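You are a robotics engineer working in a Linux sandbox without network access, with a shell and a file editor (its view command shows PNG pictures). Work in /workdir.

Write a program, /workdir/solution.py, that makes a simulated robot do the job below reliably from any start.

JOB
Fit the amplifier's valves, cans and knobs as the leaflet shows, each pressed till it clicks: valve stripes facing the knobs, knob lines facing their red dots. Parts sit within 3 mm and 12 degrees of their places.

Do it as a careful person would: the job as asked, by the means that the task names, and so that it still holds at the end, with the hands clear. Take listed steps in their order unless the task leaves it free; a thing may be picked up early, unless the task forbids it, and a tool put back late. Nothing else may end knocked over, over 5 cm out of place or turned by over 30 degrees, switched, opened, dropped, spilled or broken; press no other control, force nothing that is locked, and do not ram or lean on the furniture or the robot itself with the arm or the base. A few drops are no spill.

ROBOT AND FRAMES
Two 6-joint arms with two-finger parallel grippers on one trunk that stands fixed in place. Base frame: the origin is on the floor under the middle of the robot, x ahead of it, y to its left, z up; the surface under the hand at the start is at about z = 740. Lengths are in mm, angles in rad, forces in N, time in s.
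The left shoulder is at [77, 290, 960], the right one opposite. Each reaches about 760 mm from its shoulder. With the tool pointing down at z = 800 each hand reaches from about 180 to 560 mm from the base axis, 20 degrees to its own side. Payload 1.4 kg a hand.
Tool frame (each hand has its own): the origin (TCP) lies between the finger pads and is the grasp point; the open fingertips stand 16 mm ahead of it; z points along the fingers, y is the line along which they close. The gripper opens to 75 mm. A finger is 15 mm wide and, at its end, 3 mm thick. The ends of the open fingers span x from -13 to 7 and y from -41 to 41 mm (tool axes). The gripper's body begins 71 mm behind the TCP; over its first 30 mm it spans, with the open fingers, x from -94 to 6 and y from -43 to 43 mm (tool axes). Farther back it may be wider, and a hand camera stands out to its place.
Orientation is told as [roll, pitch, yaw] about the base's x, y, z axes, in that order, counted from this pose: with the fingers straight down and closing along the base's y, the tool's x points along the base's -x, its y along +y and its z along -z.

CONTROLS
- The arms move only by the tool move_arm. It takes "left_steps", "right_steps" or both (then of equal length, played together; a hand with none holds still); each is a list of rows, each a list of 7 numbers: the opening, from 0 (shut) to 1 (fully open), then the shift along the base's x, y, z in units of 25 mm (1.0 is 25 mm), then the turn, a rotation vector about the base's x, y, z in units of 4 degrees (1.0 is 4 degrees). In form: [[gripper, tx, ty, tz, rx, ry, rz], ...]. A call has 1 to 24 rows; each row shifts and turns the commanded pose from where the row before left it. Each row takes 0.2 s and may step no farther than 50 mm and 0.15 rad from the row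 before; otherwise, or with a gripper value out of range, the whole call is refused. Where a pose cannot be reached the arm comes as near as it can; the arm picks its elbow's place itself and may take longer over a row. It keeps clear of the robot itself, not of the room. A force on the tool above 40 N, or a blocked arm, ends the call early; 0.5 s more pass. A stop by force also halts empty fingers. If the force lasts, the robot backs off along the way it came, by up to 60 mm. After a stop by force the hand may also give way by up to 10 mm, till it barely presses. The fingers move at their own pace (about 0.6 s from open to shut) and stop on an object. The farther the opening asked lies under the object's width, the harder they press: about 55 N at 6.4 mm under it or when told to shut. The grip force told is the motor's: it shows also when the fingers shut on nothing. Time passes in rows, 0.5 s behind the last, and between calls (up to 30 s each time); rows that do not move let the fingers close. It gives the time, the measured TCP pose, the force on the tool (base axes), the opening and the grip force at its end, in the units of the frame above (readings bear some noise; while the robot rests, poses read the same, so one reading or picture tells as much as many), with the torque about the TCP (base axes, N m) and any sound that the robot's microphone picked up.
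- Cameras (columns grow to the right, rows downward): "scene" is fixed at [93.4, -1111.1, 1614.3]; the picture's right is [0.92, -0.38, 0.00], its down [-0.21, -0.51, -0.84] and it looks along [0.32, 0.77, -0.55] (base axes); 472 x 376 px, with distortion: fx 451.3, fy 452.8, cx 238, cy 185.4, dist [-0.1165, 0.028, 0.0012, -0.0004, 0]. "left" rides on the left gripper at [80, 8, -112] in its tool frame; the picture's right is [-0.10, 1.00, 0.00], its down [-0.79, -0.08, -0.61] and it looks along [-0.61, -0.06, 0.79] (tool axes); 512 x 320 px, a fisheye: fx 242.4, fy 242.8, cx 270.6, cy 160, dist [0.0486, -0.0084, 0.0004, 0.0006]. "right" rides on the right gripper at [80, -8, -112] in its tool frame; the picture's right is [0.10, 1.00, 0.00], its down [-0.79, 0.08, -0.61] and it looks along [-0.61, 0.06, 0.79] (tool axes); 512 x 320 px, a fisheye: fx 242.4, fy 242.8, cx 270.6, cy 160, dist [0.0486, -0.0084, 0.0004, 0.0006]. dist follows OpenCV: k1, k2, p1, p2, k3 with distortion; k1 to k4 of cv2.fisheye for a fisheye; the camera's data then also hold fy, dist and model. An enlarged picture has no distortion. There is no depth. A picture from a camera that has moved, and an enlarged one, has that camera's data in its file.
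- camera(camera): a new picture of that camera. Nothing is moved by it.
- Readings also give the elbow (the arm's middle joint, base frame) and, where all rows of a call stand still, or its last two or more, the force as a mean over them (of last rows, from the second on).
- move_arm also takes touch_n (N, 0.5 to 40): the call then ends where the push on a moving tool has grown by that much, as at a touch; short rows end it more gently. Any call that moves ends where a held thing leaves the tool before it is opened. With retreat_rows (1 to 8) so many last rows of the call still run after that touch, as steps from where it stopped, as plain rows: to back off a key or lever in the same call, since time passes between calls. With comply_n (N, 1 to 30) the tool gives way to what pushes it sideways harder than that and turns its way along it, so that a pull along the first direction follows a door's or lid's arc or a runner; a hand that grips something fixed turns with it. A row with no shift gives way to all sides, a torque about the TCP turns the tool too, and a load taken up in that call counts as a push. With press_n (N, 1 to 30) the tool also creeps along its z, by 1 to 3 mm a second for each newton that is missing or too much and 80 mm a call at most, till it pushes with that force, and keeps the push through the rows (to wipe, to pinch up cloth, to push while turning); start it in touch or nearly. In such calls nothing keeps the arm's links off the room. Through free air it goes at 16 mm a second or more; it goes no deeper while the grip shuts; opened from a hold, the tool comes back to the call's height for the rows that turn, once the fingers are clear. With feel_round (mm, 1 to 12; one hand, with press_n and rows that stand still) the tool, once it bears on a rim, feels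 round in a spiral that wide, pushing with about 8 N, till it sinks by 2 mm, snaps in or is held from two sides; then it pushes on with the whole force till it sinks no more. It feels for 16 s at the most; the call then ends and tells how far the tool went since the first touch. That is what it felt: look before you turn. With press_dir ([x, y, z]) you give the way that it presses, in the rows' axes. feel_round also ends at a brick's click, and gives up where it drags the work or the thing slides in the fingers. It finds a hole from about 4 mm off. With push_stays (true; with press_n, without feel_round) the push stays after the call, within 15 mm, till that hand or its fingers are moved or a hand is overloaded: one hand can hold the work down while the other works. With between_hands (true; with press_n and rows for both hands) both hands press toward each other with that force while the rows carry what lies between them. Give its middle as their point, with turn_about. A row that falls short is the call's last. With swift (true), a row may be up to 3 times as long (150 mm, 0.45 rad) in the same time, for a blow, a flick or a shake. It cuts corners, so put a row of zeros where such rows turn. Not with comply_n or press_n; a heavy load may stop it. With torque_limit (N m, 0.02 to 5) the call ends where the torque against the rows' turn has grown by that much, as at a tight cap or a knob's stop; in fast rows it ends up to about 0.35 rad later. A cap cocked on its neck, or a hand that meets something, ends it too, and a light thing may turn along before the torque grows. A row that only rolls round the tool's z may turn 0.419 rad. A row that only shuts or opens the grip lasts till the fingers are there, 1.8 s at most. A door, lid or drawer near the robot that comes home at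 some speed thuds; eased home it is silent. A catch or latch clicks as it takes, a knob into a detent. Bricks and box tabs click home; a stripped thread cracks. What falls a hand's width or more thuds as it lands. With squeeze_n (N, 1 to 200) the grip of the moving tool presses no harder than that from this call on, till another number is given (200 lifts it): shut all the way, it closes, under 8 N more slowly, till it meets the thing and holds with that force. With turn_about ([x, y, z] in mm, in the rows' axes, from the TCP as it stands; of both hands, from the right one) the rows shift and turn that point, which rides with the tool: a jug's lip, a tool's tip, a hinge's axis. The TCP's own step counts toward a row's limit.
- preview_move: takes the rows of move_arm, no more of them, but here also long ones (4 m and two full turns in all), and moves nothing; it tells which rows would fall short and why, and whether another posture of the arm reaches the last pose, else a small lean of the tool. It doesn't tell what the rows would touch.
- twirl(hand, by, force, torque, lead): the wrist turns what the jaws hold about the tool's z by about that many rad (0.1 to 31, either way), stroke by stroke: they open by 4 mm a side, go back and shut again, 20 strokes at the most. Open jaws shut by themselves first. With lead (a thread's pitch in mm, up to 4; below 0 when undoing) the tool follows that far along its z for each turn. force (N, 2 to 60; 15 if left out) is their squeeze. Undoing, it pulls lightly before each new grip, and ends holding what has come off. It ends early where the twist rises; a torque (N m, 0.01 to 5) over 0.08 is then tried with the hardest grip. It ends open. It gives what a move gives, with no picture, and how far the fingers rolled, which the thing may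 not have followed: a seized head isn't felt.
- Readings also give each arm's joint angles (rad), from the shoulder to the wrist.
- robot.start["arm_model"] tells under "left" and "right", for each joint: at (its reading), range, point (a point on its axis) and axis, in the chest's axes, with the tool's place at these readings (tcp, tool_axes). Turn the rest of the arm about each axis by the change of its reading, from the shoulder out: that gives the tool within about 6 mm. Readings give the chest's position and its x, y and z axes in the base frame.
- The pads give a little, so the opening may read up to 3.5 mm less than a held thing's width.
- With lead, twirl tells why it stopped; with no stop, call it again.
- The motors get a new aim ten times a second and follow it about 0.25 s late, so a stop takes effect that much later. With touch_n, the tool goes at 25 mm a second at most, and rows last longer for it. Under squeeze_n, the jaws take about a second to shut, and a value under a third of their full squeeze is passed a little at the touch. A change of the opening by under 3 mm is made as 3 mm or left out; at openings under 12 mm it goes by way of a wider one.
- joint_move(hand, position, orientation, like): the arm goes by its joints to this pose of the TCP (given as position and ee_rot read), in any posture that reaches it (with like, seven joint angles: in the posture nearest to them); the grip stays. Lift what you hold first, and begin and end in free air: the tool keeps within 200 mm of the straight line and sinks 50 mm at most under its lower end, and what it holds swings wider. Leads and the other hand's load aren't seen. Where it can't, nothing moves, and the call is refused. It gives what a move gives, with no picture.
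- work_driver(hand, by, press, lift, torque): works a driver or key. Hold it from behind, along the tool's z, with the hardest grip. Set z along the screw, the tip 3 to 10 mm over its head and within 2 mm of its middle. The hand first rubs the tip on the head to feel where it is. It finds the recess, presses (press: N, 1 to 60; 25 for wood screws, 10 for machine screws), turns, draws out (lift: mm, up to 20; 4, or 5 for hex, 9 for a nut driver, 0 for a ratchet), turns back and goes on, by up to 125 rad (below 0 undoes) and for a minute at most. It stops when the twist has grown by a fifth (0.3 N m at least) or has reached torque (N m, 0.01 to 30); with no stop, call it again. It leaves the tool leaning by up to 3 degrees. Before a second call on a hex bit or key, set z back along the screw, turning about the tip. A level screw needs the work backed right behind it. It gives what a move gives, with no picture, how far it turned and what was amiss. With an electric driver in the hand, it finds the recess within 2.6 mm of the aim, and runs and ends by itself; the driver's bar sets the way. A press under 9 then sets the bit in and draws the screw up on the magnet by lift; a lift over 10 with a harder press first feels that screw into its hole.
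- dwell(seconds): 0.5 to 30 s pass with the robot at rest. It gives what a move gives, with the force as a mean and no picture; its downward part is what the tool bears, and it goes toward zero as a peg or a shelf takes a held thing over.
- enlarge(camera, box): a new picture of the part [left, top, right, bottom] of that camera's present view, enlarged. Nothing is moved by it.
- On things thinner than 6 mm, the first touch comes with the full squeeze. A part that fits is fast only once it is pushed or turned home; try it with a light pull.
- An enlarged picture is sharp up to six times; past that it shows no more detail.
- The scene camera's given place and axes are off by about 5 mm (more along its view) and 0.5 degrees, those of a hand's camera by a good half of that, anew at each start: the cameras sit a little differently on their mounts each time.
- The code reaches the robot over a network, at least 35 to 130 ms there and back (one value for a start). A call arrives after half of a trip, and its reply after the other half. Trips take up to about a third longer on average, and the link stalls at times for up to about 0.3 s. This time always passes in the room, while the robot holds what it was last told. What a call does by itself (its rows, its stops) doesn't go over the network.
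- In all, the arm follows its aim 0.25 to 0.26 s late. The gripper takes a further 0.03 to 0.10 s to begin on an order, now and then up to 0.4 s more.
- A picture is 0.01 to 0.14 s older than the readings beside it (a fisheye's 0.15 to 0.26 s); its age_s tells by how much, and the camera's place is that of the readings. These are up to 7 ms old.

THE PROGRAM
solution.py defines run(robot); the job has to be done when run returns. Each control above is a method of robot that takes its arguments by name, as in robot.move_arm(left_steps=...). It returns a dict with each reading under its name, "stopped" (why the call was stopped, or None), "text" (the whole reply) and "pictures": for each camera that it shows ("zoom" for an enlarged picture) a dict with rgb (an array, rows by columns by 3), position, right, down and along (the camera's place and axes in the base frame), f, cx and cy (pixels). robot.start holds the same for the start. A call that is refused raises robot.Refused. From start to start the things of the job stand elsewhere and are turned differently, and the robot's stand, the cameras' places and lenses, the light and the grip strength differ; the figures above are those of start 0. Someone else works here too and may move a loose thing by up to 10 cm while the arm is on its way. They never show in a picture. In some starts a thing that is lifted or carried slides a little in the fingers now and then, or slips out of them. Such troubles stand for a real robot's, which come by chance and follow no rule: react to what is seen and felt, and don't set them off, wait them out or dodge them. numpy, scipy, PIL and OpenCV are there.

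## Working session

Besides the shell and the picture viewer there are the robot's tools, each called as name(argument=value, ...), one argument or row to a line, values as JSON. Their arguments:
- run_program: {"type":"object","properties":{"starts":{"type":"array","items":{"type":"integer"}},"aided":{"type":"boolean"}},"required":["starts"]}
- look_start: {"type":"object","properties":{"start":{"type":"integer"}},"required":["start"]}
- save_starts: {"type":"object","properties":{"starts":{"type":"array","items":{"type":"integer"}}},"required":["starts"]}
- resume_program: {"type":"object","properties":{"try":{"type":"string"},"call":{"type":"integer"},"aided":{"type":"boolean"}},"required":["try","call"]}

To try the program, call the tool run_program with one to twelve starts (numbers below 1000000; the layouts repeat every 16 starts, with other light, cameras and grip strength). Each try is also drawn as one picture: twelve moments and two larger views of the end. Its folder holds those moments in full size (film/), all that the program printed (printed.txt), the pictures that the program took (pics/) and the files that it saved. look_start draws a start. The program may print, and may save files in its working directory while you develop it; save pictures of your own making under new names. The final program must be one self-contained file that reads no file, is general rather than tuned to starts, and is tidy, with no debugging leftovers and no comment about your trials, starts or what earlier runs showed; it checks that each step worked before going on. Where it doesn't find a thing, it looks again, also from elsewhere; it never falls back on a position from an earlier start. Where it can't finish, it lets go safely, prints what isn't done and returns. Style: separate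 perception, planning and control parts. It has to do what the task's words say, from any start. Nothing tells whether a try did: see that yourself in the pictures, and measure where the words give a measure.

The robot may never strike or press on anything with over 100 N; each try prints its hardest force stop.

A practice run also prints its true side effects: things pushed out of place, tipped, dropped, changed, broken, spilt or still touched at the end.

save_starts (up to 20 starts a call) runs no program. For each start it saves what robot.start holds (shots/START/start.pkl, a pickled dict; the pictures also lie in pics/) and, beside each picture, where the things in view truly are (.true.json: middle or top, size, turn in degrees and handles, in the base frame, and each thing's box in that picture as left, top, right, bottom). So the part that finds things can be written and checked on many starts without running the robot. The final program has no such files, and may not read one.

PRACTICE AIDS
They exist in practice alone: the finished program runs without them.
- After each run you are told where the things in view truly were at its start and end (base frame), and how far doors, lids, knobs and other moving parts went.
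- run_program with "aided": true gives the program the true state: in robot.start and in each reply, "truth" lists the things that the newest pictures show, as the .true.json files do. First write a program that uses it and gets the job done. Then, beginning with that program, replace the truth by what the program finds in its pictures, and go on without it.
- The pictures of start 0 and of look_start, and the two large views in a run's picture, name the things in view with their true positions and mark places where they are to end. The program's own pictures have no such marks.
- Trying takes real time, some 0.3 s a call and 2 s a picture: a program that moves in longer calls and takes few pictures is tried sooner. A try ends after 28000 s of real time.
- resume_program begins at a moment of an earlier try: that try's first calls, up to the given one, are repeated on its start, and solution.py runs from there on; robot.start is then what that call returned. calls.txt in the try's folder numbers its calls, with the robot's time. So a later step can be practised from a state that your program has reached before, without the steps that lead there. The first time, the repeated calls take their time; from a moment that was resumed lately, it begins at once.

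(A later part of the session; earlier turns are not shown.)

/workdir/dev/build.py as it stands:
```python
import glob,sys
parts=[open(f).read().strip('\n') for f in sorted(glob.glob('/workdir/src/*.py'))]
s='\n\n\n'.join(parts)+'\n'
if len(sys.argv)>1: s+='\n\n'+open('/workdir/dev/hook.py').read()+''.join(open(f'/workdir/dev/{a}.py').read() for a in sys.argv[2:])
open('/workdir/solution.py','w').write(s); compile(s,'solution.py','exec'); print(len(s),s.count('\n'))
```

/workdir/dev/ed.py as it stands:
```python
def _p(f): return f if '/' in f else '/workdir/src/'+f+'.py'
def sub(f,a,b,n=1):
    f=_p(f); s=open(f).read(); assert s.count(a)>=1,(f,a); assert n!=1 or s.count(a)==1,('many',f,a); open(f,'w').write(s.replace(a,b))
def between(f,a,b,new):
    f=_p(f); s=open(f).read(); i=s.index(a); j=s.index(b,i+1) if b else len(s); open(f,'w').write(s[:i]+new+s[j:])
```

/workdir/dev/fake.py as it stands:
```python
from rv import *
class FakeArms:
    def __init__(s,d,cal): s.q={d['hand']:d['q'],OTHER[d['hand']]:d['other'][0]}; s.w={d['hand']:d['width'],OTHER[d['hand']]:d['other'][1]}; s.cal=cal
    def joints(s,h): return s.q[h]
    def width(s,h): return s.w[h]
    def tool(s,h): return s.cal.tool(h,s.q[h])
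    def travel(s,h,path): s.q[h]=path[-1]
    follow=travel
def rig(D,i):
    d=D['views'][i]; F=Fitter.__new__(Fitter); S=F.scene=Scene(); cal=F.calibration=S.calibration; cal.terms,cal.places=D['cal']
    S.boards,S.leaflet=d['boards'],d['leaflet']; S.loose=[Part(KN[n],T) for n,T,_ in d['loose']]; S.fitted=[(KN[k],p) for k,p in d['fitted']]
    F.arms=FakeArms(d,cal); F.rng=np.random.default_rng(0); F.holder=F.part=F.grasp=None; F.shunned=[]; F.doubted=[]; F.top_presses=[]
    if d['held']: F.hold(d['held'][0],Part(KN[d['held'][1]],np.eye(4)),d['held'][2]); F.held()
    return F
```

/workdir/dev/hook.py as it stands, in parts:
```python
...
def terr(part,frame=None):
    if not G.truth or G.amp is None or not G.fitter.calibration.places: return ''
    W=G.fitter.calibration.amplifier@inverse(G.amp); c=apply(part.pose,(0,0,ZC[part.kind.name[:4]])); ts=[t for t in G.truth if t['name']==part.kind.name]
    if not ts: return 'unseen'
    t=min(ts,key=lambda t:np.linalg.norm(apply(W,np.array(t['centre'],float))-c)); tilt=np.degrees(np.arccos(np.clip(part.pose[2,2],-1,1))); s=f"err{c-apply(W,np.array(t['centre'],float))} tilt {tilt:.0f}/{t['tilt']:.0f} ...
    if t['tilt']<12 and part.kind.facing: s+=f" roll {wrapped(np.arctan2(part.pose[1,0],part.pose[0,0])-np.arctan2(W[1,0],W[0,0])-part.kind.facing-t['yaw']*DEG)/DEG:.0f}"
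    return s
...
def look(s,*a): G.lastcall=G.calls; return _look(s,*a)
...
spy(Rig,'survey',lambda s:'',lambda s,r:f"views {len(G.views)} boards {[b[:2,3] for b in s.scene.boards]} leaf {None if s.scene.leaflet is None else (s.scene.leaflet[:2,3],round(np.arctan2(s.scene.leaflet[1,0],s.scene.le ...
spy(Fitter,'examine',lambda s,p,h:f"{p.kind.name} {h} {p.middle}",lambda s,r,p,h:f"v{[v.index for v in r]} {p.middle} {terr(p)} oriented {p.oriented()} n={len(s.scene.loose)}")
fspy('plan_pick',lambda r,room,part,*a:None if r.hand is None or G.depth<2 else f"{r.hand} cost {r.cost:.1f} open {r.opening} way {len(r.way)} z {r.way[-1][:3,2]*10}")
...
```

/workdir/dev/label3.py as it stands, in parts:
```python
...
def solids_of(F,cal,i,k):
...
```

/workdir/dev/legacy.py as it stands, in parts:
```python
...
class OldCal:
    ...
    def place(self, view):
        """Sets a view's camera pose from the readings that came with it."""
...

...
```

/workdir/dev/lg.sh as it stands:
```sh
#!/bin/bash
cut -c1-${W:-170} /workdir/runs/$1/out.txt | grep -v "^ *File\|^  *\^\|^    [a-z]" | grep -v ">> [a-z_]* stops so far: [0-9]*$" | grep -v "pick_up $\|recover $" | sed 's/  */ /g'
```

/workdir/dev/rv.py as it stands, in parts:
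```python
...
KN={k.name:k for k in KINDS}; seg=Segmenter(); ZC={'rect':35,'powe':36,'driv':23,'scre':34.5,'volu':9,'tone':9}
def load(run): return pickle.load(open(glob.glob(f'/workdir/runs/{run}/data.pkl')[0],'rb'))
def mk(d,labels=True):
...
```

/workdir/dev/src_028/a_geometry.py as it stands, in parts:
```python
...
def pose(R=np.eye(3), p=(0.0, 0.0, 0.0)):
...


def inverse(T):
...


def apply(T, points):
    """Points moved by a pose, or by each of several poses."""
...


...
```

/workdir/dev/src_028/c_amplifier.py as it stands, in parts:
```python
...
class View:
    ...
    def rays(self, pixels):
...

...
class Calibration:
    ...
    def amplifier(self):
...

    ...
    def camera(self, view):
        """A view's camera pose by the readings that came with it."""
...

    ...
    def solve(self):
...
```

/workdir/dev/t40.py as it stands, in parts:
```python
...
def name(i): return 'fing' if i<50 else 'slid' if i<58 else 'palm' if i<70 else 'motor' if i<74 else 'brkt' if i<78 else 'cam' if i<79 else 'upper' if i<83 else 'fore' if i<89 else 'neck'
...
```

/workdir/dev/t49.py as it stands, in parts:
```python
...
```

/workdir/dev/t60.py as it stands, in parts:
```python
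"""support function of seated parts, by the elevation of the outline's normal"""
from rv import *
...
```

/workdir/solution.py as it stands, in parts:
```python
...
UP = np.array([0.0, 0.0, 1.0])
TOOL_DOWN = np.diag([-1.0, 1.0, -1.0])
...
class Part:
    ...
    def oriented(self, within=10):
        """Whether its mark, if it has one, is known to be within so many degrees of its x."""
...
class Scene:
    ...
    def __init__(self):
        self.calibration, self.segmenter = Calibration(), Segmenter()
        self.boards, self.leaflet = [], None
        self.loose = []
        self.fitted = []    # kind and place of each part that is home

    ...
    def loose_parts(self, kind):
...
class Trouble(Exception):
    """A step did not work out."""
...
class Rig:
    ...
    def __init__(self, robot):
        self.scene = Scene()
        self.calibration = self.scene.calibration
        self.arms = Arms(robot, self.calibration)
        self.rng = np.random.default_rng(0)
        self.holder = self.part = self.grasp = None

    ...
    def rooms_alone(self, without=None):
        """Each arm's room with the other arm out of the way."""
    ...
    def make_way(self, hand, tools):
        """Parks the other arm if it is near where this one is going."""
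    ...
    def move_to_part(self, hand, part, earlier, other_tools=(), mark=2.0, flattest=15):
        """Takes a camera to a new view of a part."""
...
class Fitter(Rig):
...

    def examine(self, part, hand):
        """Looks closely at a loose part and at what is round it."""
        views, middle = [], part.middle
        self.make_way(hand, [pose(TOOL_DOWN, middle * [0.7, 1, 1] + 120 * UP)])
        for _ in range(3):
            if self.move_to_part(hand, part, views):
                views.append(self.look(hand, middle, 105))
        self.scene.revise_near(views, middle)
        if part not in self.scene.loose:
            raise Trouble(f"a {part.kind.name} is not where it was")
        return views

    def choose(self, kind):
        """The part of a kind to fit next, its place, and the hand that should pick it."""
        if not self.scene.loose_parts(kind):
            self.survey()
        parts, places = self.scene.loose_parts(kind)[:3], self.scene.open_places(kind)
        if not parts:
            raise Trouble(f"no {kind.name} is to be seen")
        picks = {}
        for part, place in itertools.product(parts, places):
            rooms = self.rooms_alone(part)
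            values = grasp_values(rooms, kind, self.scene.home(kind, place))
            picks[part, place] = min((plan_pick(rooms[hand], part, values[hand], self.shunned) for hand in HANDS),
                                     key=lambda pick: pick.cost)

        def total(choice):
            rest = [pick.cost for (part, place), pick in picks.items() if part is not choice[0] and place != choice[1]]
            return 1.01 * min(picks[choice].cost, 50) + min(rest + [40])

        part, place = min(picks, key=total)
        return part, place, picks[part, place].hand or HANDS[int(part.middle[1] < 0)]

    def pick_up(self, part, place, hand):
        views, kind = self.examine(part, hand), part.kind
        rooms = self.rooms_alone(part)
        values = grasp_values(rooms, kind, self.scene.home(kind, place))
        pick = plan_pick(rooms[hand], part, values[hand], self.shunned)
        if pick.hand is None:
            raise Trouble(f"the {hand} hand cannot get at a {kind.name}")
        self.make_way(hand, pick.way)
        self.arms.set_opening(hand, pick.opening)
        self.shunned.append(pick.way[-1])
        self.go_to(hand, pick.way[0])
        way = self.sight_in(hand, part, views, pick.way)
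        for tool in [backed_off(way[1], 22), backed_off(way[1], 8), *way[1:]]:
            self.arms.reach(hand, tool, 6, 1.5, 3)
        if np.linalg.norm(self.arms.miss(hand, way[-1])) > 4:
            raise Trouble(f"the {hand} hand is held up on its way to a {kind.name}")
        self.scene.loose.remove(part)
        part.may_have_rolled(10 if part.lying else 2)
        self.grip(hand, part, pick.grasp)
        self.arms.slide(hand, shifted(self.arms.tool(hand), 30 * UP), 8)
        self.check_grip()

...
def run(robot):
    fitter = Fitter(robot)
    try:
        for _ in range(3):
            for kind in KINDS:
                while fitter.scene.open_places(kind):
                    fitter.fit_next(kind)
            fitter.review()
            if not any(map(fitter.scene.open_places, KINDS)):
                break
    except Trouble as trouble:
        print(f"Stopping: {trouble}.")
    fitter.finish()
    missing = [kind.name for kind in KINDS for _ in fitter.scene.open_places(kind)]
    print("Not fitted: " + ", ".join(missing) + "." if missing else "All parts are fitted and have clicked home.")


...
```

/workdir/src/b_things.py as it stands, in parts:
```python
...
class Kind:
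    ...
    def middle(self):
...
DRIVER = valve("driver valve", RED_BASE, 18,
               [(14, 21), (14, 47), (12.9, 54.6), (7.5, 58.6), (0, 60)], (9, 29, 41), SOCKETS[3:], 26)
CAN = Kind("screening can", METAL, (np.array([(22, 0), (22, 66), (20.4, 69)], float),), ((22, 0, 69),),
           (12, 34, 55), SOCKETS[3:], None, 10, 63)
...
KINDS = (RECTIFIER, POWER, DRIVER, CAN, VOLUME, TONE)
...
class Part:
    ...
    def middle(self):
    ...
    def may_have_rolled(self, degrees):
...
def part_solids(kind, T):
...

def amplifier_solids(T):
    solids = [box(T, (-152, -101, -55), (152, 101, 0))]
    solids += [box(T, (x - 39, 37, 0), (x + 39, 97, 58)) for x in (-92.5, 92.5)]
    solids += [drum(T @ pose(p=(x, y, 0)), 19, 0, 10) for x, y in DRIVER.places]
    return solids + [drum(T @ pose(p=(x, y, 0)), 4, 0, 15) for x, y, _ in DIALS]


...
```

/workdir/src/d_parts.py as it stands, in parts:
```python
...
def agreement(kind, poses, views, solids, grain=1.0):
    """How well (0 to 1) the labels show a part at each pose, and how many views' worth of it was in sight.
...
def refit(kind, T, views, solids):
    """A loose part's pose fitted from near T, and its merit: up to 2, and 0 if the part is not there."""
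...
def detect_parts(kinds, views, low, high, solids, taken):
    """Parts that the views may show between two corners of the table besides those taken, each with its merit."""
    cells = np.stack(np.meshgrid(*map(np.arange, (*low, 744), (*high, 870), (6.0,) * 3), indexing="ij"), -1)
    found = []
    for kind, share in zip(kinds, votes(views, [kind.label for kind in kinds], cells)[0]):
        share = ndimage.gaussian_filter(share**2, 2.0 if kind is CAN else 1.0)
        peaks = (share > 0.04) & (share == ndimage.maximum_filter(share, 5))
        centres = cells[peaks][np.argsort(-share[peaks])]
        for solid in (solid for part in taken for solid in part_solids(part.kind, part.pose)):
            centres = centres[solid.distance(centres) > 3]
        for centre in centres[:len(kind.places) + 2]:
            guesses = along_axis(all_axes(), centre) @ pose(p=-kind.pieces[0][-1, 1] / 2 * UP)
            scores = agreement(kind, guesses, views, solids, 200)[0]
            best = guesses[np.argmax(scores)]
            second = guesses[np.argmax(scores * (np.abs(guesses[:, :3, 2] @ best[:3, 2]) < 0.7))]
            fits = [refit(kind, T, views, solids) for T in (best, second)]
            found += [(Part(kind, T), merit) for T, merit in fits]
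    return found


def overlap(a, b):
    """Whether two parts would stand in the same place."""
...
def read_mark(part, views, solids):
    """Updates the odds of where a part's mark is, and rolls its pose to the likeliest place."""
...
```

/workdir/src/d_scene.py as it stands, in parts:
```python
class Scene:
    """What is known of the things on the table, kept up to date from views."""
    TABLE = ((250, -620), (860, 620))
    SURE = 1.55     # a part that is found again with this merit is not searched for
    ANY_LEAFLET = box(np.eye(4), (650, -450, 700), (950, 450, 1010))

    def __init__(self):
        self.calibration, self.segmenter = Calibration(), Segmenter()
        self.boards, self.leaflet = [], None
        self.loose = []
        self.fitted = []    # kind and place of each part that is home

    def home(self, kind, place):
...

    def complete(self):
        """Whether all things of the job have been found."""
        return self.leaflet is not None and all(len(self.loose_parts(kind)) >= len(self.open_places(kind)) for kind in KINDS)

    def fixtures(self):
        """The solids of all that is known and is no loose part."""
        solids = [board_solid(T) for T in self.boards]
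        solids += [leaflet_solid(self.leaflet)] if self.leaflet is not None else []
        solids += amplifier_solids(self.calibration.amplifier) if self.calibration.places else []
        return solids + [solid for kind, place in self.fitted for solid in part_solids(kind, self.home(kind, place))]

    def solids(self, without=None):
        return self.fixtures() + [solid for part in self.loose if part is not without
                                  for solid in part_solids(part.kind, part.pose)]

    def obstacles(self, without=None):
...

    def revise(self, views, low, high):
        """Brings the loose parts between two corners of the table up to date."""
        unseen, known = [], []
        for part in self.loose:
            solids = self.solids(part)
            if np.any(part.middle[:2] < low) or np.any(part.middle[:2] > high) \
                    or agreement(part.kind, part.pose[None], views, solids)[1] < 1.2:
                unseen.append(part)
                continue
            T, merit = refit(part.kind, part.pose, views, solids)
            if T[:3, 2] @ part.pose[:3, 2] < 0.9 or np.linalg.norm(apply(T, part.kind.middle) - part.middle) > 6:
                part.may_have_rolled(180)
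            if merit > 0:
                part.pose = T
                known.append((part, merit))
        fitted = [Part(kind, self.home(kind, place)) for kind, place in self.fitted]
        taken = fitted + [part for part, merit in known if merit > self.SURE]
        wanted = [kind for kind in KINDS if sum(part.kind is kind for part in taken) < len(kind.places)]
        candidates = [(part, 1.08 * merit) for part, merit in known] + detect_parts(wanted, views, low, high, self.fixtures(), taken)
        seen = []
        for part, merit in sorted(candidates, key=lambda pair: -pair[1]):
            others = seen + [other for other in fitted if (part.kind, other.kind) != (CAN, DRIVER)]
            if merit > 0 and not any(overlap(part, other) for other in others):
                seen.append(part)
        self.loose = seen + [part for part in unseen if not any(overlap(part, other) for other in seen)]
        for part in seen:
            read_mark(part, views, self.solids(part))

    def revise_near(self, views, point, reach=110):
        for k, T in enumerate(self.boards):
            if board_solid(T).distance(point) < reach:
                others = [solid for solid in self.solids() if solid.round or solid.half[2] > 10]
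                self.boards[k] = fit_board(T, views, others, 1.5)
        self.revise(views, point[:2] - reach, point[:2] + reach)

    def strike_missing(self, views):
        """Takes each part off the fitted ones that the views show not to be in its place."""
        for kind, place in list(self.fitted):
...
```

```bash
cd /workdir
sleep 570; tail -1 dev/net5.log
```

```text
11500 2749 [0.3989 0.0148 0.0088 0.0052]
```

```bash
cd /workdir; sleep 570; tail -1 dev/net5.log; cat dev/pack.py; cat dev/label6.py
```

```text
14500 3316 [0.3434 0.012  0.0082 0.0047]
import pickle,sys,lzma,base64,numpy as np
P=pickle.load(open(sys.argv[1],'rb')); lv=int(sys.argv[2]) if len(sys.argv)>2 else 6; raw=b''
for i,(w,b) in enumerate(zip(P[::2],P[1::2])):
    step=np.maximum(np.sqrt((w**2).mean(0))/(lv*(4 if i in (0,12) else 1)),np.abs(w).max(0)/120).astype('<f2')+np.float16(1e-6)
    raw+=step.astype('<f2').tobytes()+b.astype('<f2').tobytes()+np.round(w/step.astype(float)).astype(np.int8).tobytes()
s=base64.b85encode(lzma.compress(raw,filters=[dict(id=lzma.FILTER_LZMA2,lc=0,lp=0,pb=0,preset=9)])).decode()
open('/workdir/src/z_weights.py','w').write('# '+'='*86+'\n# The segmenter\'s weights\n# '+'='*86+'\n\nWEIGHTS = """\n'+'\n'.join(s[i:i+120] for i in range(0,len(s),120))+'\n"""\n'); print(len(s))
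from labelkit import *
def zc(kind): return np.array([0,0,ZC[kind.name[:4]]])
def rolled(T,ref): return along_axis(T[:3,2],T[:3,3],ref[:3,0])
def find_mark(kind,items):
    P=np.array([mark_profile(kind,T,v,sol) for T,v,sol in items]+[np.full(360,np.nan)]); n=np.sum(~np.isnan(P),0); m=np.nansum(np.clip(P,-.1,.5),0)/(n+1.); a=np.argmax(ndimage.gaussian_filter1d(m,2,mode='wrap')); return a*DEG,m[a],n[a],P[:-1],n
def prepare(p):
    D=pickle.load(open(p,'rb')); cal=Calibration(); cal.terms,cal.places=D['cal']; amp=cal.amplifier
    A=min(AMPS.values(),key=lambda A:np.linalg.norm(A-D['amp'])); W=amp@inverse(A); L=min(LAY.values(),key=lambda L:np.linalg.norm(L['amp']-D['amp'])); V=[]
    for i,d in enumerate(D['views']):
        if d['amp'] is None or not d['truth']: continue
        v=mk(d,False); v.i=i; v.width=d['width']; old=v.camera; v.move_to(amp@inverse(d['amp'])@old if v.on_plate else cal.camera(v)); v.M=v.camera@inverse(old); v.slack=.3 if v.on_plate else 1.5
        own=np.linalg.norm(apply(inverse(v.camera),v.balls[0][:70])-apply(inverse(cal.mount(v.hand)),hand_balls(v.hand,v.width)[:70,:3]),axis=1).max()
        v.things=[(KN[t['name']],apply(W,np.array(t['centre'],float)),t['tilt'],t['yaw']*DEG+np.arctan2(W[1,0],W[0,0])) for t in d['truth'] if t['name'] in KN]; v.held=None; v.parts=[]; v.blank=[]
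        if d['held']:
            h,n,g,tool,pid,ok=d['held']; kind=KN[n]; tool=v.camera@inverse(cal.mount(h)) if h==v.hand else v.M@tool if not v.on_plate else amp@inverse(d['amp'])@tool; c=apply(tool@inverse(g),zc(kind))
            ts=[t for t in v.things if t[0] is kind and np.linalg.norm(t[1]-c)<30]
            if ts: t=min(ts,key=lambda t:np.linalg.norm(t[1]-c)); v.things=[u for u in v.things if u is not t]; v.held=(h,kind,g,tool,pid,t)
        V.append(v)
    return D,cal,amp,W,L,V
def do(p,keep=.5,out=True):
    D,cal,amp,W,L,V=prepare(p); boards=[W@b for b in L['boards']]; leaf=W@L['leaf']; base=amplifier_solids(amp)+[board_solid(b) for b in boards]; rng=np.random.default_rng(0); inst=[]; log=[]
    for v in V:
        for kind,c,tilt,yaw in v.things:
            o=next((o for o in inst if o['kind'] is kind and np.linalg.norm(o['c']-c)<2 and abs(o['tilt']-tilt)<3 and abs(wrapped(o['yaw']-yaw))<.1),None)
            if o is None: o=dict(kind=kind,c=c,tilt=tilt,yaw=yaw,views=[]); inst.append(o)
            o['views'].append(v)
    for o in inst:
        kind,c=o['kind'],o['c']; homes=[seat(kind,pl,amp) for pl in kind.places]; T=[T for T in homes if np.linalg.norm(apply(T,zc(kind))-c)<2.5]; o['home']=bool(T); o['mark']=0. if T or kind is CAN or o['tilt']>177 else None
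        if not T and o['tilt']<3: T=[pose(turn(2,o['yaw']+(kind.facing or 0)),c-zc(kind))]; o['mark']=0.
        T=T or [W@T for n,T in L['parts'] if n==kind.name and np.linalg.norm(apply(W@T,zc(kind))-c)<3.5 and abs(np.arccos(np.clip(T[2,2],-1,1))/DEG-o['tilt'])<5]
        if not T:
            T=[T for v in o['views'] for n,T,_ in v.d['loose'] if n==kind.name and np.linalg.norm(apply(T,zc(kind))-c)<7 and abs(np.arccos(np.clip(T[2,2],-1,1))/DEG-o['tilt'])<8]; T=[shifted(T[-1],c-apply(T[-1],zc(kind)))] if T else []
        o['T']=T[0] if T else None
    def sol(v,me=None): return base+[s for o in inst if o is not me and o['T'] is not None and any(u is v for u in o['views']) for s in part_solids(o['kind'],o['T'])[-2:]]
    for o in inst:
        kind=o['kind']
        if o['T'] is None or o['home']: continue
        vs=sorted([v for v in o['views'] if v.inside(v.project(o['c']),40) and v.scale(o['c'])>1.1],key=lambda v:-min(v.scale(o['c']),3))[:8]
        if len(vs)>=3:
            T0=o['T']; sh=np.array([shift_search(v,kind,T0,sol(v,o),5)[0]/v.scale(o['c']) for v in vs]); up=o['tilt']<3 or o['tilt']>177
            o['T'],s,sh,per=fit_part(kind,T0,vs,{k:sol(v,o) for k,v in enumerate(vs)},lambda T:np.r_[(apply(T,zc(kind))-o['c'])/[3,3,1.5],(T[2,2]-np.cos(o['tilt']*DEG))/.02,T[:2,2]/.005*up,difference(T0,T)[3:5]/.05],(1.2,1,.7,.6,.5),sh)
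            if o['mark'] is None:
                a,m,n,_,_=find_mark(kind,[(o['T'],turned(v,s*v.scale(o['c'])),sol(v,o)) for v,s in zip(vs,sh)])
                o['mark']=a if m>.18 and n>=2 else 'low' if kind.is_valve and (m<.1 or (o['T'][:3,:3]@turn(2,a))[2,0]<.2) else None
    periods=[]
    for v in V:
        if v.held:
            if not periods or periods[-1][-1].held[0]!=v.held[0] or periods[-1][-1].held[4]!=v.held[4] or v.i-periods[-1][-1].i>3 or distance(periods[-1][-1].held[2],v.held[2])[0]>60: periods.append([])
            periods[-1].append(v)
    count={}
    for vs in periods:
        h,kind=vs[0].held[:2]; count[kind]=count.get(kind,0)+1
        if count[kind]>8 and rng.random()>keep:
            for v in vs: v.skip=True
            continue
        cand=[inverse(v.held[3])@(v.M@v.d['oracle'] if v.hand==h or not v.on_plate else amp@inverse(v.d['amp'])@v.d['oracle']) if 'oracle' in v.d else inverse(v.held[2]) for v in vs]; vs_=vs[:14]
        mid=np.median([apply(T,kind.middle) for T in cand],0); ax=unit(np.median([T[:3,2] for T in cand],0)); G=along_axis(ax,mid,cand[-1][:3,0])@pose(p=-kind.middle); G0=G
        for v in vs: v.slack=.4 if v.hand==h else 1 if v.on_plate else 2.5
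        sols={k:sol(v) for k,v in enumerate(vs_)}; fr=[v.held[3] for v in vs_]; sh=np.array([shift_search(v,kind,f@G,sols[k],2 if v.hand==h else 6)[0]/v.scale(apply(f@G,kind.middle)) for k,(v,f) in enumerate(zip(vs_,fr))])
        G,s,sh,per=fit_part(kind,G,vs_,sols,near_pose(kind,G0,3,.06),(1.4,1,.7,.6,.5,.4),sh,fr); items=[]
        for v,C in zip(vs,cand):
            so=sol(v); res=[(shift_search(v,kind,v.held[3]@X,so,2 if v.hand==h else 6),v.held[3]@X,b) for X,b in ((G,.03),(rolled(C,G),0))]; (s_,val,share),T,_=max(res,key=lambda r:r[0][1]+r[2])
            near=np.linalg.norm(apply(T,zc(kind))-v.held[5][1])<7; v.hp=[kind,T,s_,val>.42 and share>.2 and near,None]; v.val=val
            if not near: v.skip=True
            if val>.33 and kind is not CAN: items.append((T,turned(v,s_),so))
        tr=[wrapped(v.held[5][3]+kind.facing-np.arctan2(v.hp[1][1,0],v.hp[1][0,0])) for v in vs if v.held[5][2]<10 and kind.facing]; a,m,n,P,_=find_mark(kind,items)
        mark=0. if kind is CAN else a if m>.17 and n>=2 or m>.22 else None
        if tr:
            t=np.angle(np.mean(np.exp(1j*np.array(tr)))); mark=a if m>.12 and abs(wrapped(a-t))<.1 else t
        for v in vs:
            v.hp[4]=mark
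            if mark is not None and kind is not CAN and v.val>.33:
                pr=mark_profile(kind,v.hp[1],turned(v,v.hp[2]),sol(v)); k=(int(round(mark/DEG))+np.arange(-9,10))%360; w=np.nan_to_num(pr[k],nan=-1); j=np.argmax(w)
                if w[j]>.25 and 0<j<18 and w[j-1]>-1 and w[j+1]>-1: v.hp[4]=k[j]*DEG
        log.append(f"{kind.name[:2]}{h[0]}{len(vs)} s{s:.2f} m{m:.2f}/{n}"+(f" t{wrapped(a-t)/DEG:.0f}" if tr else ''))
    outs=[]; kept=[]
    for v in V:
        if getattr(v,'skip',False): continue
        if sum(u.hand==v.hand and bool(u.held)==bool(v.held) and len(u.d['fitted'])==len(v.d['fitted']) and np.all(distance(u.camera,v.camera)<np.array([25,.1])) for u in kept)>=2: continue
        parts=[]; blank=[]; kept.append(v)
        for o in inst:
            if not any(u is v for u in o['views']): continue
            if o['T'] is None: blank.append(o); continue
            c=apply(o['T'],o['kind'].middle); s,val,share=shift_search(v,o['kind'],o['T'],sol(v,o)+(part_solids(v.hp[0],v.hp[1]) if v.held else []),1.2 if o['home'] and v.on_plate else 5) if v.inside(v.project(c),-40*v.scale(c)) and .55<v.scale(c)<12 else (np.zeros(2),0,0)
            sure=val>.42 and share>.25; parts.append([o['kind'],o['T'],s*sure,sure or (o['home'] and v.on_plate),o['mark']])
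        good=[p[2] for p in parts if p[3]]; med=np.median(good,0) if good and not v.on_plate else np.zeros(2)
        for q in parts: q[2]=q[2]-med if q[3] else 0*med
        w=turned(v,med); n=70
        B=v.balls[0].copy(); B[:n]=apply(w.camera@inverse(v.camera),B[:n]); B[n:]=apply(w.camera@inverse(turned(v,v.hp[2]).camera if v.held and v.held[0]!=v.hand else v.camera),B[n:]); w.balls=(B,v.balls[1])
        if v.held: parts.append([v.hp[0],v.hp[1],v.hp[2]-med,v.hp[3],v.hp[4]])
        Lb,A=render(w,amp,boards,leaf,parts)
        for o in blank: m=poly(w,o['c']+all_axes(60)*(o['kind'].top*.6+12)); Lb[m]=255; A[m]=8
        outs.append(pack(v,Lb,A,[(apply(q[1],q[0].middle),CLS[q[0].name]) for q in parts+parts[-1:]*2*bool(v.held)])); outs[-1]['src']=(p.split('/')[-2],v.i,bool(v.held)); v.blurs={}; v.rgb=None
    print(p,len(outs),'inst',len(inst),'blank',sum(o['T'] is None for o in inst),' | '.join(log)*('-v' in sys.argv),flush=True)
    pickle.dump(outs,open(f"/workdir/train/{p.split('/')[-2]}.pkl",'wb'))
if __name__=='__main__':
    from multiprocessing import Pool
    Pool(2,maxtasksperchild=1).map(do,sorted(glob.glob(sys.argv[1])),1)
```

```bash
cd /workdir/dev; while pgrep -f "net.py net5" >/dev/null; do sleep 3; done; tail -1 net5.log; python pack.py net5.pkl 8; python - <<'E'
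from ed import *
between('d_parts','    LAYERS = ','    COLOURS =','''    LAYERS = ((3, 12, 24), (3, 24, 24), (1, 96, 56), (3, 56, 56), (1, 224, 56), (3, 56, 56), (1, 224, 56),
              (3, 56, 56), (3, 56, 56), (3, 56, 56), (3, 56, 24), (3, 24, 24), (1, 24, 13))
''')
E
python t63.py 030_start73 685 257 755; (python t49.py 030_start6{5,8,7} | cut -c1-260) & (python t49.py 030_start7{0,3,1} | cut -c1-260); wait
```

```text
15000 3414 [0.3547 0.0133 0.0076 0.0046]
162060
030_start70 38 leaf [ 1.47  1.83 -1.07] boards [3.2, 2.0] MISSED [('tone knob', array([ 449., -402.,  767.]))] FALSE [] 27
030_start73 38 leaf [ 1.16  2.55 -0.39] boards [1.6, 1.1] MISSED [] FALSE [] 24
030_start71 38 leaf [-2.17  1.56  0.47] boards [2.3, 2.3] MISSED [] FALSE [] 30
030_start65 32 leaf [ 2.06  3.12 -0.66] boards [2.1, 2.5] MISSED [] FALSE [] 27
030_start68 33 leaf [0.48 2.   0.64] boards [1.3, 1.9] MISSED [] FALSE [] 27
030_start67 44 leaf [-0.74  2.69  0.47] boards [1.6, 1.4] MISSED [] FALSE [] 33
```

View /workdir/view/a.png

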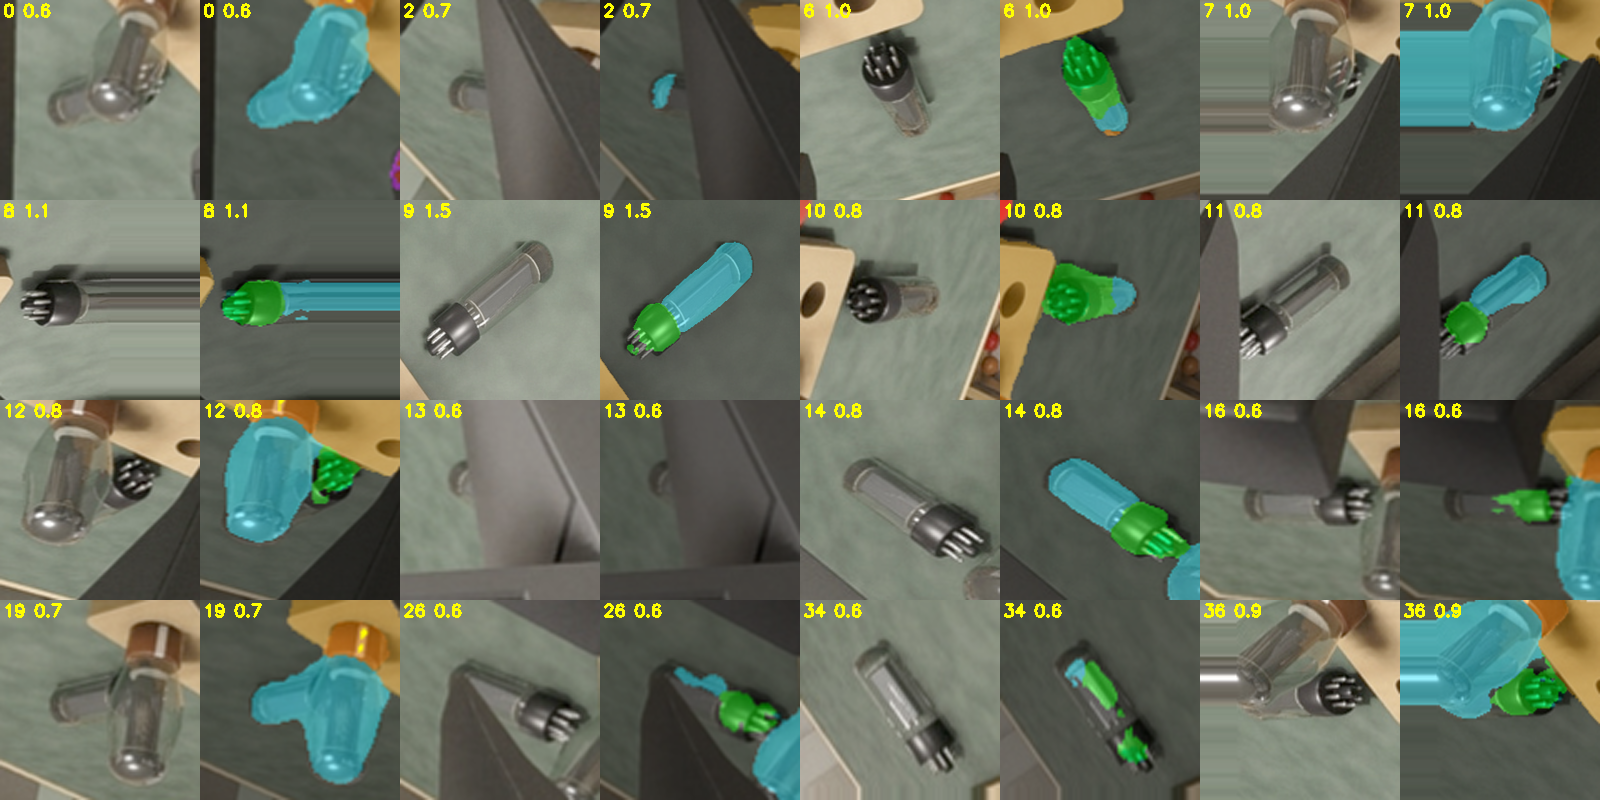

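```bash
cd /workdir/dev; python t63.py 030_start70 449 -402 767; W=170 ./lg.sh 030_start70 | grep -v "vs edges\|fit_held" | tail -30
```

```text
 1493 #775 pick_up TROUBLE a screening can has moved
 1495 #776 examine screening can right [ 469.2 -340.7 781.3]
 1512 #783 examine: v[225, 226, 227] [ 470. -340.8 779.4] err[-1.6 0.7 -0.6] tilt 90/90 oriented True n=5
 1521 #786 sight_in TROUBLE a screening can has moved
 1521 #786 pick_up TROUBLE a screening can has moved
 1522 #787 examine screening can right [ 470. -340.8 779.4]
 1542 #795 examine: v[229, 230, 231] [ 469.4 -340.5 780. ] err[-2.2 1. -0. ] tilt 91/90 oriented True n=5
 1551 #798 sight_in TROUBLE a screening can has moved
 1551 #798 pick_up TROUBLE a screening can has moved
 1552 #799 examine screening can right [ 469.4 -340.5 780. ]
 1569 #806 examine: v[233, 234, 235] [ 470.6 -340.6 778.8] err[-1. 0.9 -1.2] tilt 90/90 oriented True n=5
 1576 #809 sight_in TROUBLE a screening can has moved
 1576 #809 pick_up TROUBLE a screening can has moved
 1578 #810 examine screening can right [ 470.6 -340.6 778.8]
 1593 #816 examine: v[237, 238, 239] [ 469.8 -341.5 779.9] err[-1.9 0. -0.1] tilt 91/90 oriented True n=5
 1604 #820 sight_in TROUBLE a screening can has moved
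 1604 #820 pick_up TROUBLE a screening can has moved
 1605 #821 examine screening can right [ 469.8 -341.5 779.9]
 1626 #829 examine: v[241, 242, 243] [ 470.2 -341. 780.1] err[-1.4 0.5 0.1] tilt 90/90 oriented True n=5
 1634 #833 sight_in TROUBLE a screening can has moved
 1634 #833 pick_up TROUBLE a screening can has moved
 1636 #834 examine screening can right [ 470.2 -341. 780.1]
 1655 #841 examine: v[245, 246, 247] [ 470.2 -341.2 779.9] err[-1.4 0.3 -0.1] tilt 90/90 oriented True n=5
 1665 #845 sight_in TROUBLE a screening can has moved
 1665 #845 pick_up TROUBLE a screening can has moved
 1666 #846 examine screening can right [ 470.2 -341.2 779.9]
 1686 #854 examine: v[249, 250, 251] [ 469. -340.8 781.1] err[-2.6 0.7 1.1] tilt 90/90 oriented True n=5
 1696 #858 sight_in TROUBLE a screening can has moved
 1696 #858 pick_up TROUBLE a screening can has moved
 1705 #861 cpu 282 views 253
```

View /workdir/view/a.png

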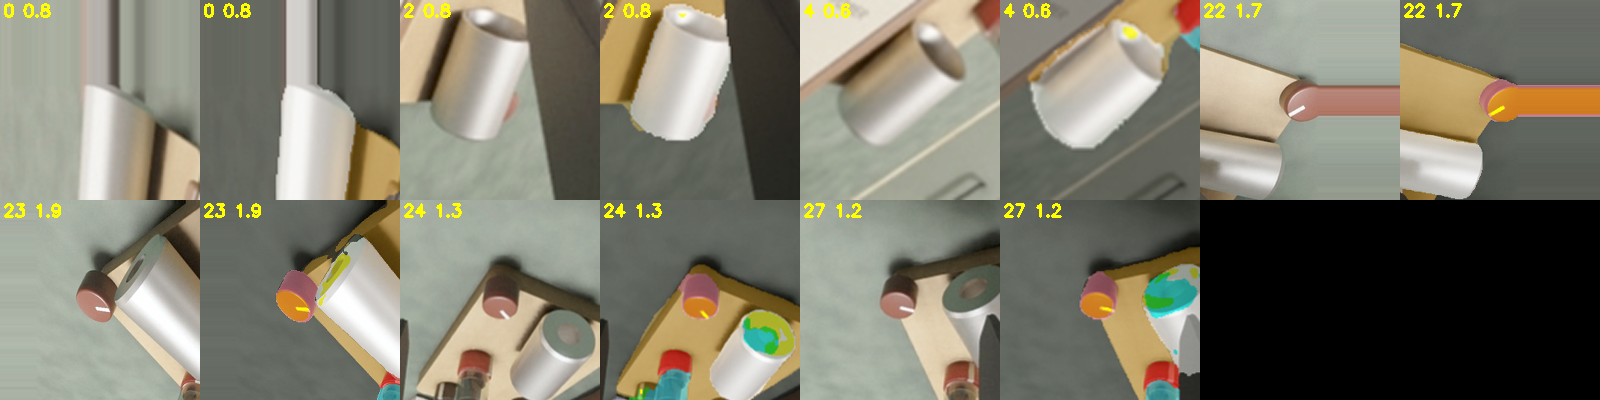

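```bash
cd /workdir/dev; python - <<'E'
from ed import *
between('d_scene','''    def revise(self''','''    def revise_near(''','''    def revise(self, views, low, high):
        """Brings the loose parts between two corners of the table up to date."""
        unseen, candidates = [], []
        for part in self.loose:
            solids = self.solids(part)
            if np.any(part.middle[:2] < low) or np.any(part.middle[:2] > high) \\
                    or agreement(part.kind, part.pose[None], views, solids)[1] < 1.2:
                unseen.append(part)
                continue
            T, merit = refit(part.kind, part.pose, views, solids)
            if T[:3, 2] @ part.pose[:3, 2] < 0.9 or np.linalg.norm(apply(T, part.kind.middle) - part.middle) > 6:
                part.may_have_rolled(180)
            if merit > 0:
                part.pose = T
                candidates.append((part, 1.08 * merit))
        seen = [part for part, merit in candidates if merit > self.SURE]
        for _ in range(2):      # what is found in the first round may hide parts in some of the views
            before, taken = seen, self.fitted_parts() + seen
            wanted = [kind for kind in KINDS if sum(part.kind is kind for part in taken) < len(kind.places)]
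            candidates += detect_parts(wanted, views, low, high, self.fixtures() + solids_of(seen), taken)
            seen = self.best_apart(candidates)
            if len(seen) == len(before):
                break
        self.loose = seen + [part for part in unseen if not any(overlap(part, other) for other in seen)]
        for part in seen:
            read_mark(part, views, self.solids(part))

    def best_apart(self, candidates):
        """Of parts with their merits, the best that do not stand in each other's place."""
        parts = []
        for part, merit in sorted(candidates, key=lambda pair: -pair[1]):
            others = parts + [other for other in self.fitted_parts() if (part.kind, other.kind) != (CAN, DRIVER)]
            if merit > 0 and not any(overlap(part, other) for other in others):
                parts.append(part)
        return parts

''')
sub('d_scene','SURE = 1.55 ','SURE = 1.65 ')
sub('d_scene','''        return solids + [solid for kind, place in self.fitted for solid in part_solids(kind, self.home(kind, place))]
''','''        return solids + solids_of(self.fitted_parts())
''')
sub('d_scene','''        return self.fixtures() + [solid for part in self.loose if part is not without
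                                  for solid in part_solids(part.kind, part.pose)]
''','''        return self.fixtures() + solids_of([part for part in self.loose if part is not without])
''')
sub('d_scene','''    def complete(self):''','''    def fitted_parts(self):
        return [Part(kind, self.home(kind, place)) for kind, place in self.fitted]

    def complete(self):''')
sub('b_things','''def amplifier_solids(T):''','''def solids_of(parts):
    return [solid for part in parts for solid in part_solids(part.kind, part.pose)]


def amplifier_solids(T):''')
sub('d_parts','for solid in (solid for part in taken for solid in part_solids(part.kind, part.pose)):','for solid in solids_of(taken):')
E
cat > t66.py <<'E'
"""offline examine: revise_near on saved views: python t66.py run first n"""
from fake import *
for arg in sys.argv[1:]:
    run,a,n=arg.split(':'); D=load(run); F=rig(D,int(a)); V=[mk(d) for d in D['views'][int(a):int(a)+int(n)]]; S=F.scene
    for v in V: v.slack=.5 if v.on_plate else 1.5
    c=V[0].camera; rays=[(v.camera[:3,3],v.rays(np.array([[256.,256]]))[0]) for v in V]; A=sum(np.eye(3)-np.outer(r,r) for _,r in rays); p=np.linalg.solve(A,sum((np.eye(3)-np.outer(r,r))@o for o,r in rays))
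    old=list(S.loose); t=time.time(); S.revise_near(V,p); W=F.calibration.amplifier@inverse(D['amp'])
    print(arg,'at',p.round(),f'{time.time()-t:.1f}s','gone',[(q.kind.name[:2],q.middle.round()) for q in old if q not in S.loose],'new',[(q.kind.name[:2],q.middle.round()) for q in S.loose if q not in old])
    print('   truth',[(t['name'][:2],apply(W,np.array(t['centre'],float)).round()) for t in V[-1].d['truth'] if t['name'] in KN and np.linalg.norm(apply(W,np.array(t['centre'],float))-p)<120])
E
(python t49.py 030_start70 030_start69 | cut -c1-260) & python t66.py 030_start67:48:3 030_start71:42:3 030_start70:225:3; wait
```

```text
030_start67:48:3 at [663. 296. 759.] 2.5s gone [('po', array([592., 364., 800.])), ('re', array([661., 299., 765.]))] new [('re', array([716., 324., 758.])), ('po', array([592., 365., 800.]))]
   truth [('re', array([715., 329., 758.])), ('po', array([592., 364., 794.]))]
030_start71:42:3 at [662. 371. 759.] 1.6s gone [('re', array([683., 375., 760.]))] new [('re', array([683., 374., 759.]))]
   truth [('re', array([685., 365., 759.]))]
030_start70:225:3 at [ 470. -342.  776.] 3.4s gone [('vo', array([ 590., -286.,  767.]))] new [('vo', array([ 589., -285.,  767.]))]
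   truth [('sc', array([ 472., -341.,  780.])), ('to', array([ 449., -402.,  767.]))]
030_start70 38 leaf [ 1.47  1.83 -1.07] boards [3.2, 2.0] MISSED [] FALSE [] 38
030_start69 27 leaf [ 5.63  1.12 -0.69] boards [1.7, 2.4] MISSED [] FALSE [] 24
```

```bash
cd /workdir/dev; python - <<'E'
from ed import *
between('g_job','    def examine(','    def choose(','''    def examine(self, part, hand):
        """Looks closely at a loose part and at what is round it; gives the part as it is found, and the views."""
        views, middle = [], part.middle
        self.make_way(hand, [pose(TOOL_DOWN, middle * [0.7, 1, 1] + 120 * UP)])
        for _ in range(3):
            if self.move_to_part(hand, part, views):
                views.append(self.look(hand, middle, 105))
        self.scene.revise_near(views, middle)
        there = [found for found in self.scene.loose_parts(part.kind) if np.linalg.norm(found.middle - middle) < 20]
        if not there:
            raise Trouble(f"a {part.kind.name} is not where it was")
        return there[0], views

''')
sub('g_job','''        views, kind = self.examine(part, hand), part.kind
        rooms = self.rooms_alone(part)
''','''        part, views = self.examine(part, hand)
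        kind, rooms = part.kind, self.rooms_alone(part)
''')
sub('/workdir/dev/hook.py','''f"v{[v.index for v in r]} {p.middle} {terr(p)} oriented {p.oriented()} n={len(s.scene.loose)}"''','''f"v{[v.index for v in r[1]]} {r[0].middle} {terr(r[0])} oriented {r[0].oriented()} n={len(s.scene.loose)}"''')
E
cat edges.py | head -40; cd ..; python dev/build.py log edges compare; python -m pyflakes solution.py 2>&1 | head; free -m; cd dev; nohup nice -n 15 python net.py net6.pkl 14000 0.008 net5.pkl > net6.log 2>&1 &
```

```text
def e_rims(kind):
    if kind.is_valve: return ((15,kind.pieces[0][-1,1],1),(15,0,-1))
    if kind is CAN: return ((20,69,1),(8.5,69,1),(22,0,-1))
    r=kind.width/2; return ((r-.5,17.7,1),(r,0,-1),(4.5,0,-1))
def e_blur(v,sigma):
    key=round(2*np.log2(sigma/.8)); b=getattr(v,'blurs',{})
    if key not in b: v.blurs=b={key:cv2.GaussianBlur(np.log(v.rgb+np.float32(12)),(0,0),.8*2**(key/2))}
    return b[key]
def contour(kind,T,view,spacing=2.0):
    eye=apply(inverse(T),view.camera[:3,3]); lines=[hull_points(view,T,lathe(p),spacing) for p in kind.pieces]; trust=[np.ones(len(p)) for p,_ in lines]
    if kind.is_valve:
        base=kind.pieces[0][-1,1]; facing=lines[0][0][:,:2]@unit(eye[:2])
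        trust[0][(lines[0][0][:,2]>base-.5)&(facing<0)]=.3; trust[0][(lines[0][0][:,2]<.5)&(facing>0)&(eye[2]<0)]=0; trust[1]=.6*(lines[1][0][:,2]>base+5)
    for radius,height,side in e_rims(kind):
        if (eye[2]-height)*side>.12*np.hypot(*eye[:2]):
            lines.append(hull_points(view,T,lathe([(radius,height)]),spacing)); near=lines[-1][0][:,:2]@unit(eye[:2])>.3*radius; trust.append(.7*(near|(radius<kind.width/2-4)))
    trust=np.concatenate(trust)
    return *(np.vstack(c)[trust>0] for c in zip(*lines)),trust[trust>0]
def edge_offsets(view,pixels,normals,scale,reach):
    step=max(reach*scale/4,.6); across=np.arange(-11,12)*step; beside=np.arange(-2,3)*scale*.45
    grid=pixels[:,None,None]+normals[:,None,None]*across[:,None,None]+(normals[:,::-1]*[-1,1])[:,None,None]*beside[:,None]
    profile=sample(e_blur(view,max(.8,.6*step)),grid).mean(2); slope=np.linalg.norm(profile[:,2:]-profile[:,:-2],axis=-1)
    before,at,after=slope[:,:-2],slope[:,1:-1],slope[:,2:]; peak=(at>=before)&(at>after); offset=(across[2:-2]+step*parabola_peak(before,at,after)*peak)/scale
    weight=peak*at**2/(at**2+.15**2)*np.exp(-.5*(offset/reach)**2); total=weight.sum(1)
    return (weight*offset).sum(1)/(total+1e-9),total/(total+.15),weight.max(1)
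def fit_part(kind,T,views,solids,prior,reaches=(2,1.4,1,.7,.5,.4,.4),shifts=None,frames=None):
    """edge fit; each view may shift by its slack (mm). frames[v] maps T into view v's world. returns T, share, shifts, per-view share"""
    steps=np.array([1e-2]*3+[1e-4]*3); shifts=np.zeros((len(views),2)) if shifts is None else shifts.copy(); frames=[np.eye(4)]*len(views) if frames is None else frames
    for stage,reach in enumerate(reaches):
        if stage in (0,len(reaches)-3):
            lines=[]
            for k,view in enumerate(views):
                W=frames[k]@T; points,normals,trust=contour(kind,W,view)
                if len(points):
                    seen=in_sight(view,apply(W,points),solids[k] if isinstance(solids,dict) else solids)
                    if seen.any(): lines.append((k,points[seen],normals[seen],trust[seen],trust[seen].sum()/trust.sum()))
        near=np.array([T]+[nudged(T,s) for s in np.diag(steps)]); misses=np.array([prior(m) for m in near]); J=(misses[1:]-misses[0]).T/steps
        slack=np.repeat([v.slack for v in views],2)**-2.; H=np.diag(np.r_[[1e-3]*3+[1,1,1e6],slack]); H[:6,:6]+=J.T@J; b=np.r_[-J.T@misses[0],-slack*shifts.ravel()]; found=count=0; per=np.zeros((len(views),2))
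        for k,points,normals,trust,share in lines:
301759 4072
python3.13: No module named pyflakes
               total        used        free      shared  buff/cache   available
Mem:            3984         351        3355          13         515        3633
Swap:              0           0           0
```

```bash
cd /workdir/dev; cat > lint.py <<'E'
import ast,glob,builtins,re,symtable,collections
s='\n'.join(open(f).read() for f in sorted(glob.glob('/workdir/src/*.py'))); T=ast.parse(s); st=symtable.symtable(s,'x','exec'); top={x.get_name() for x in st.get_symbols() if x.is_assigned() or x.is_imported()}
def walk(t):
    for x in t.get_symbols():
        if x.is_global() and x.is_referenced() and x.get_name() not in top and not hasattr(builtins,x.get_name()): print('undefined',t.get_name(),x.get_name())
        if t.get_type()=='function' and x.is_local() and not x.is_referenced() and x.get_name() not in('_','self','.0') and not any(x.get_name() in [y.get_name() for y in c.get_symbols()] for c in t.get_children()): print('unused local',t.get_name(),x.get_name())
    for c in t.get_children(): walk(c)
walk(st); code=s[:s.index('WEIGHTS = """')]; n=collections.Counter(re.findall(r'\w+',code))
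defs={x.name for x in ast.walk(T) if isinstance(x,ast.FunctionDef)}|{x.attr for x in ast.walk(T) if isinstance(x,ast.Attribute) and isinstance(x.ctx,ast.Store)}|{y.id for c in ast.walk(T) if isinstance(c,ast.ClassDef) for x in c.body if isinstance(x,(ast.Assign,ast.AnnAssign)) for y in ast.walk(x) if isinstance(y,ast.Name) and isinstance(y.ctx,ast.Store)}
for x in ast.walk(T):
    if isinstance(x,ast.Attribute) and ast.unparse(x.value) in('self','self.scene','self.arms','self.calibration','fitter','fitter.scene','kind','part','view','room') and x.attr not in defs: print('no attr',ast.unparse(x))
print('used once:',[k for k in top|defs if n[k]==1]); print('long lines',sum(len(l)>130 for l in code.split('\n')))
E
python lint.py; grep -n "G.cap\|cap=" ../solution.py | head -3
```

```text
unused local straight d
undefined top self
unused local width_at height
unused local width_at radii
unused local width_at heights
unused local part_solids T
unused local plate_anchors kind
unused local layer columns
unused local __call__ scale
unused local halved x
unused local label_edges points
unused local picture_edges label
unused local fit_outlines prior
unused local surface_of piece
unused local surface_of height
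unused local surface_of side
unused local detect_boards offsets
unused local loose_parts kind
unused local solids without
unused local hand_balls opening
unused local hand_balls x
unused local hand_balls z
unused local hand_balls r
unused local part_balls T
unused local arm_balls shoulder
unused local arm_balls neck
unused local arm_balls crook
unused local arm_balls motor
unused local lifted inward
unused local own_gap grasps
unused local own_gap centres
unused local hands_gap a
unused local hands_gap b
unused local handover_costs left
unused local handover_costs right
unused local grasp_values rooms
unused local grasp_values home
unused local follow marks
unused local rooms_alone without
used once: ['__call__', 'run', 'at_height', 'WEIGHTS']
long lines 7
3896:class G: cap=2000; f=None; views=[]; truth=None; amp=None; fitter=None; depth=0; calls=0; t0=0
3914:            if G.fitter and G.fitter.arms.reply['time']>G.cap: raise Cap()
```

```bash
cd /workdir; sed -i 's/class G: cap=2000/class G: cap=2300/' dev/hook.py; python dev/build.py log edges compare
```

```text
301759 4072
```

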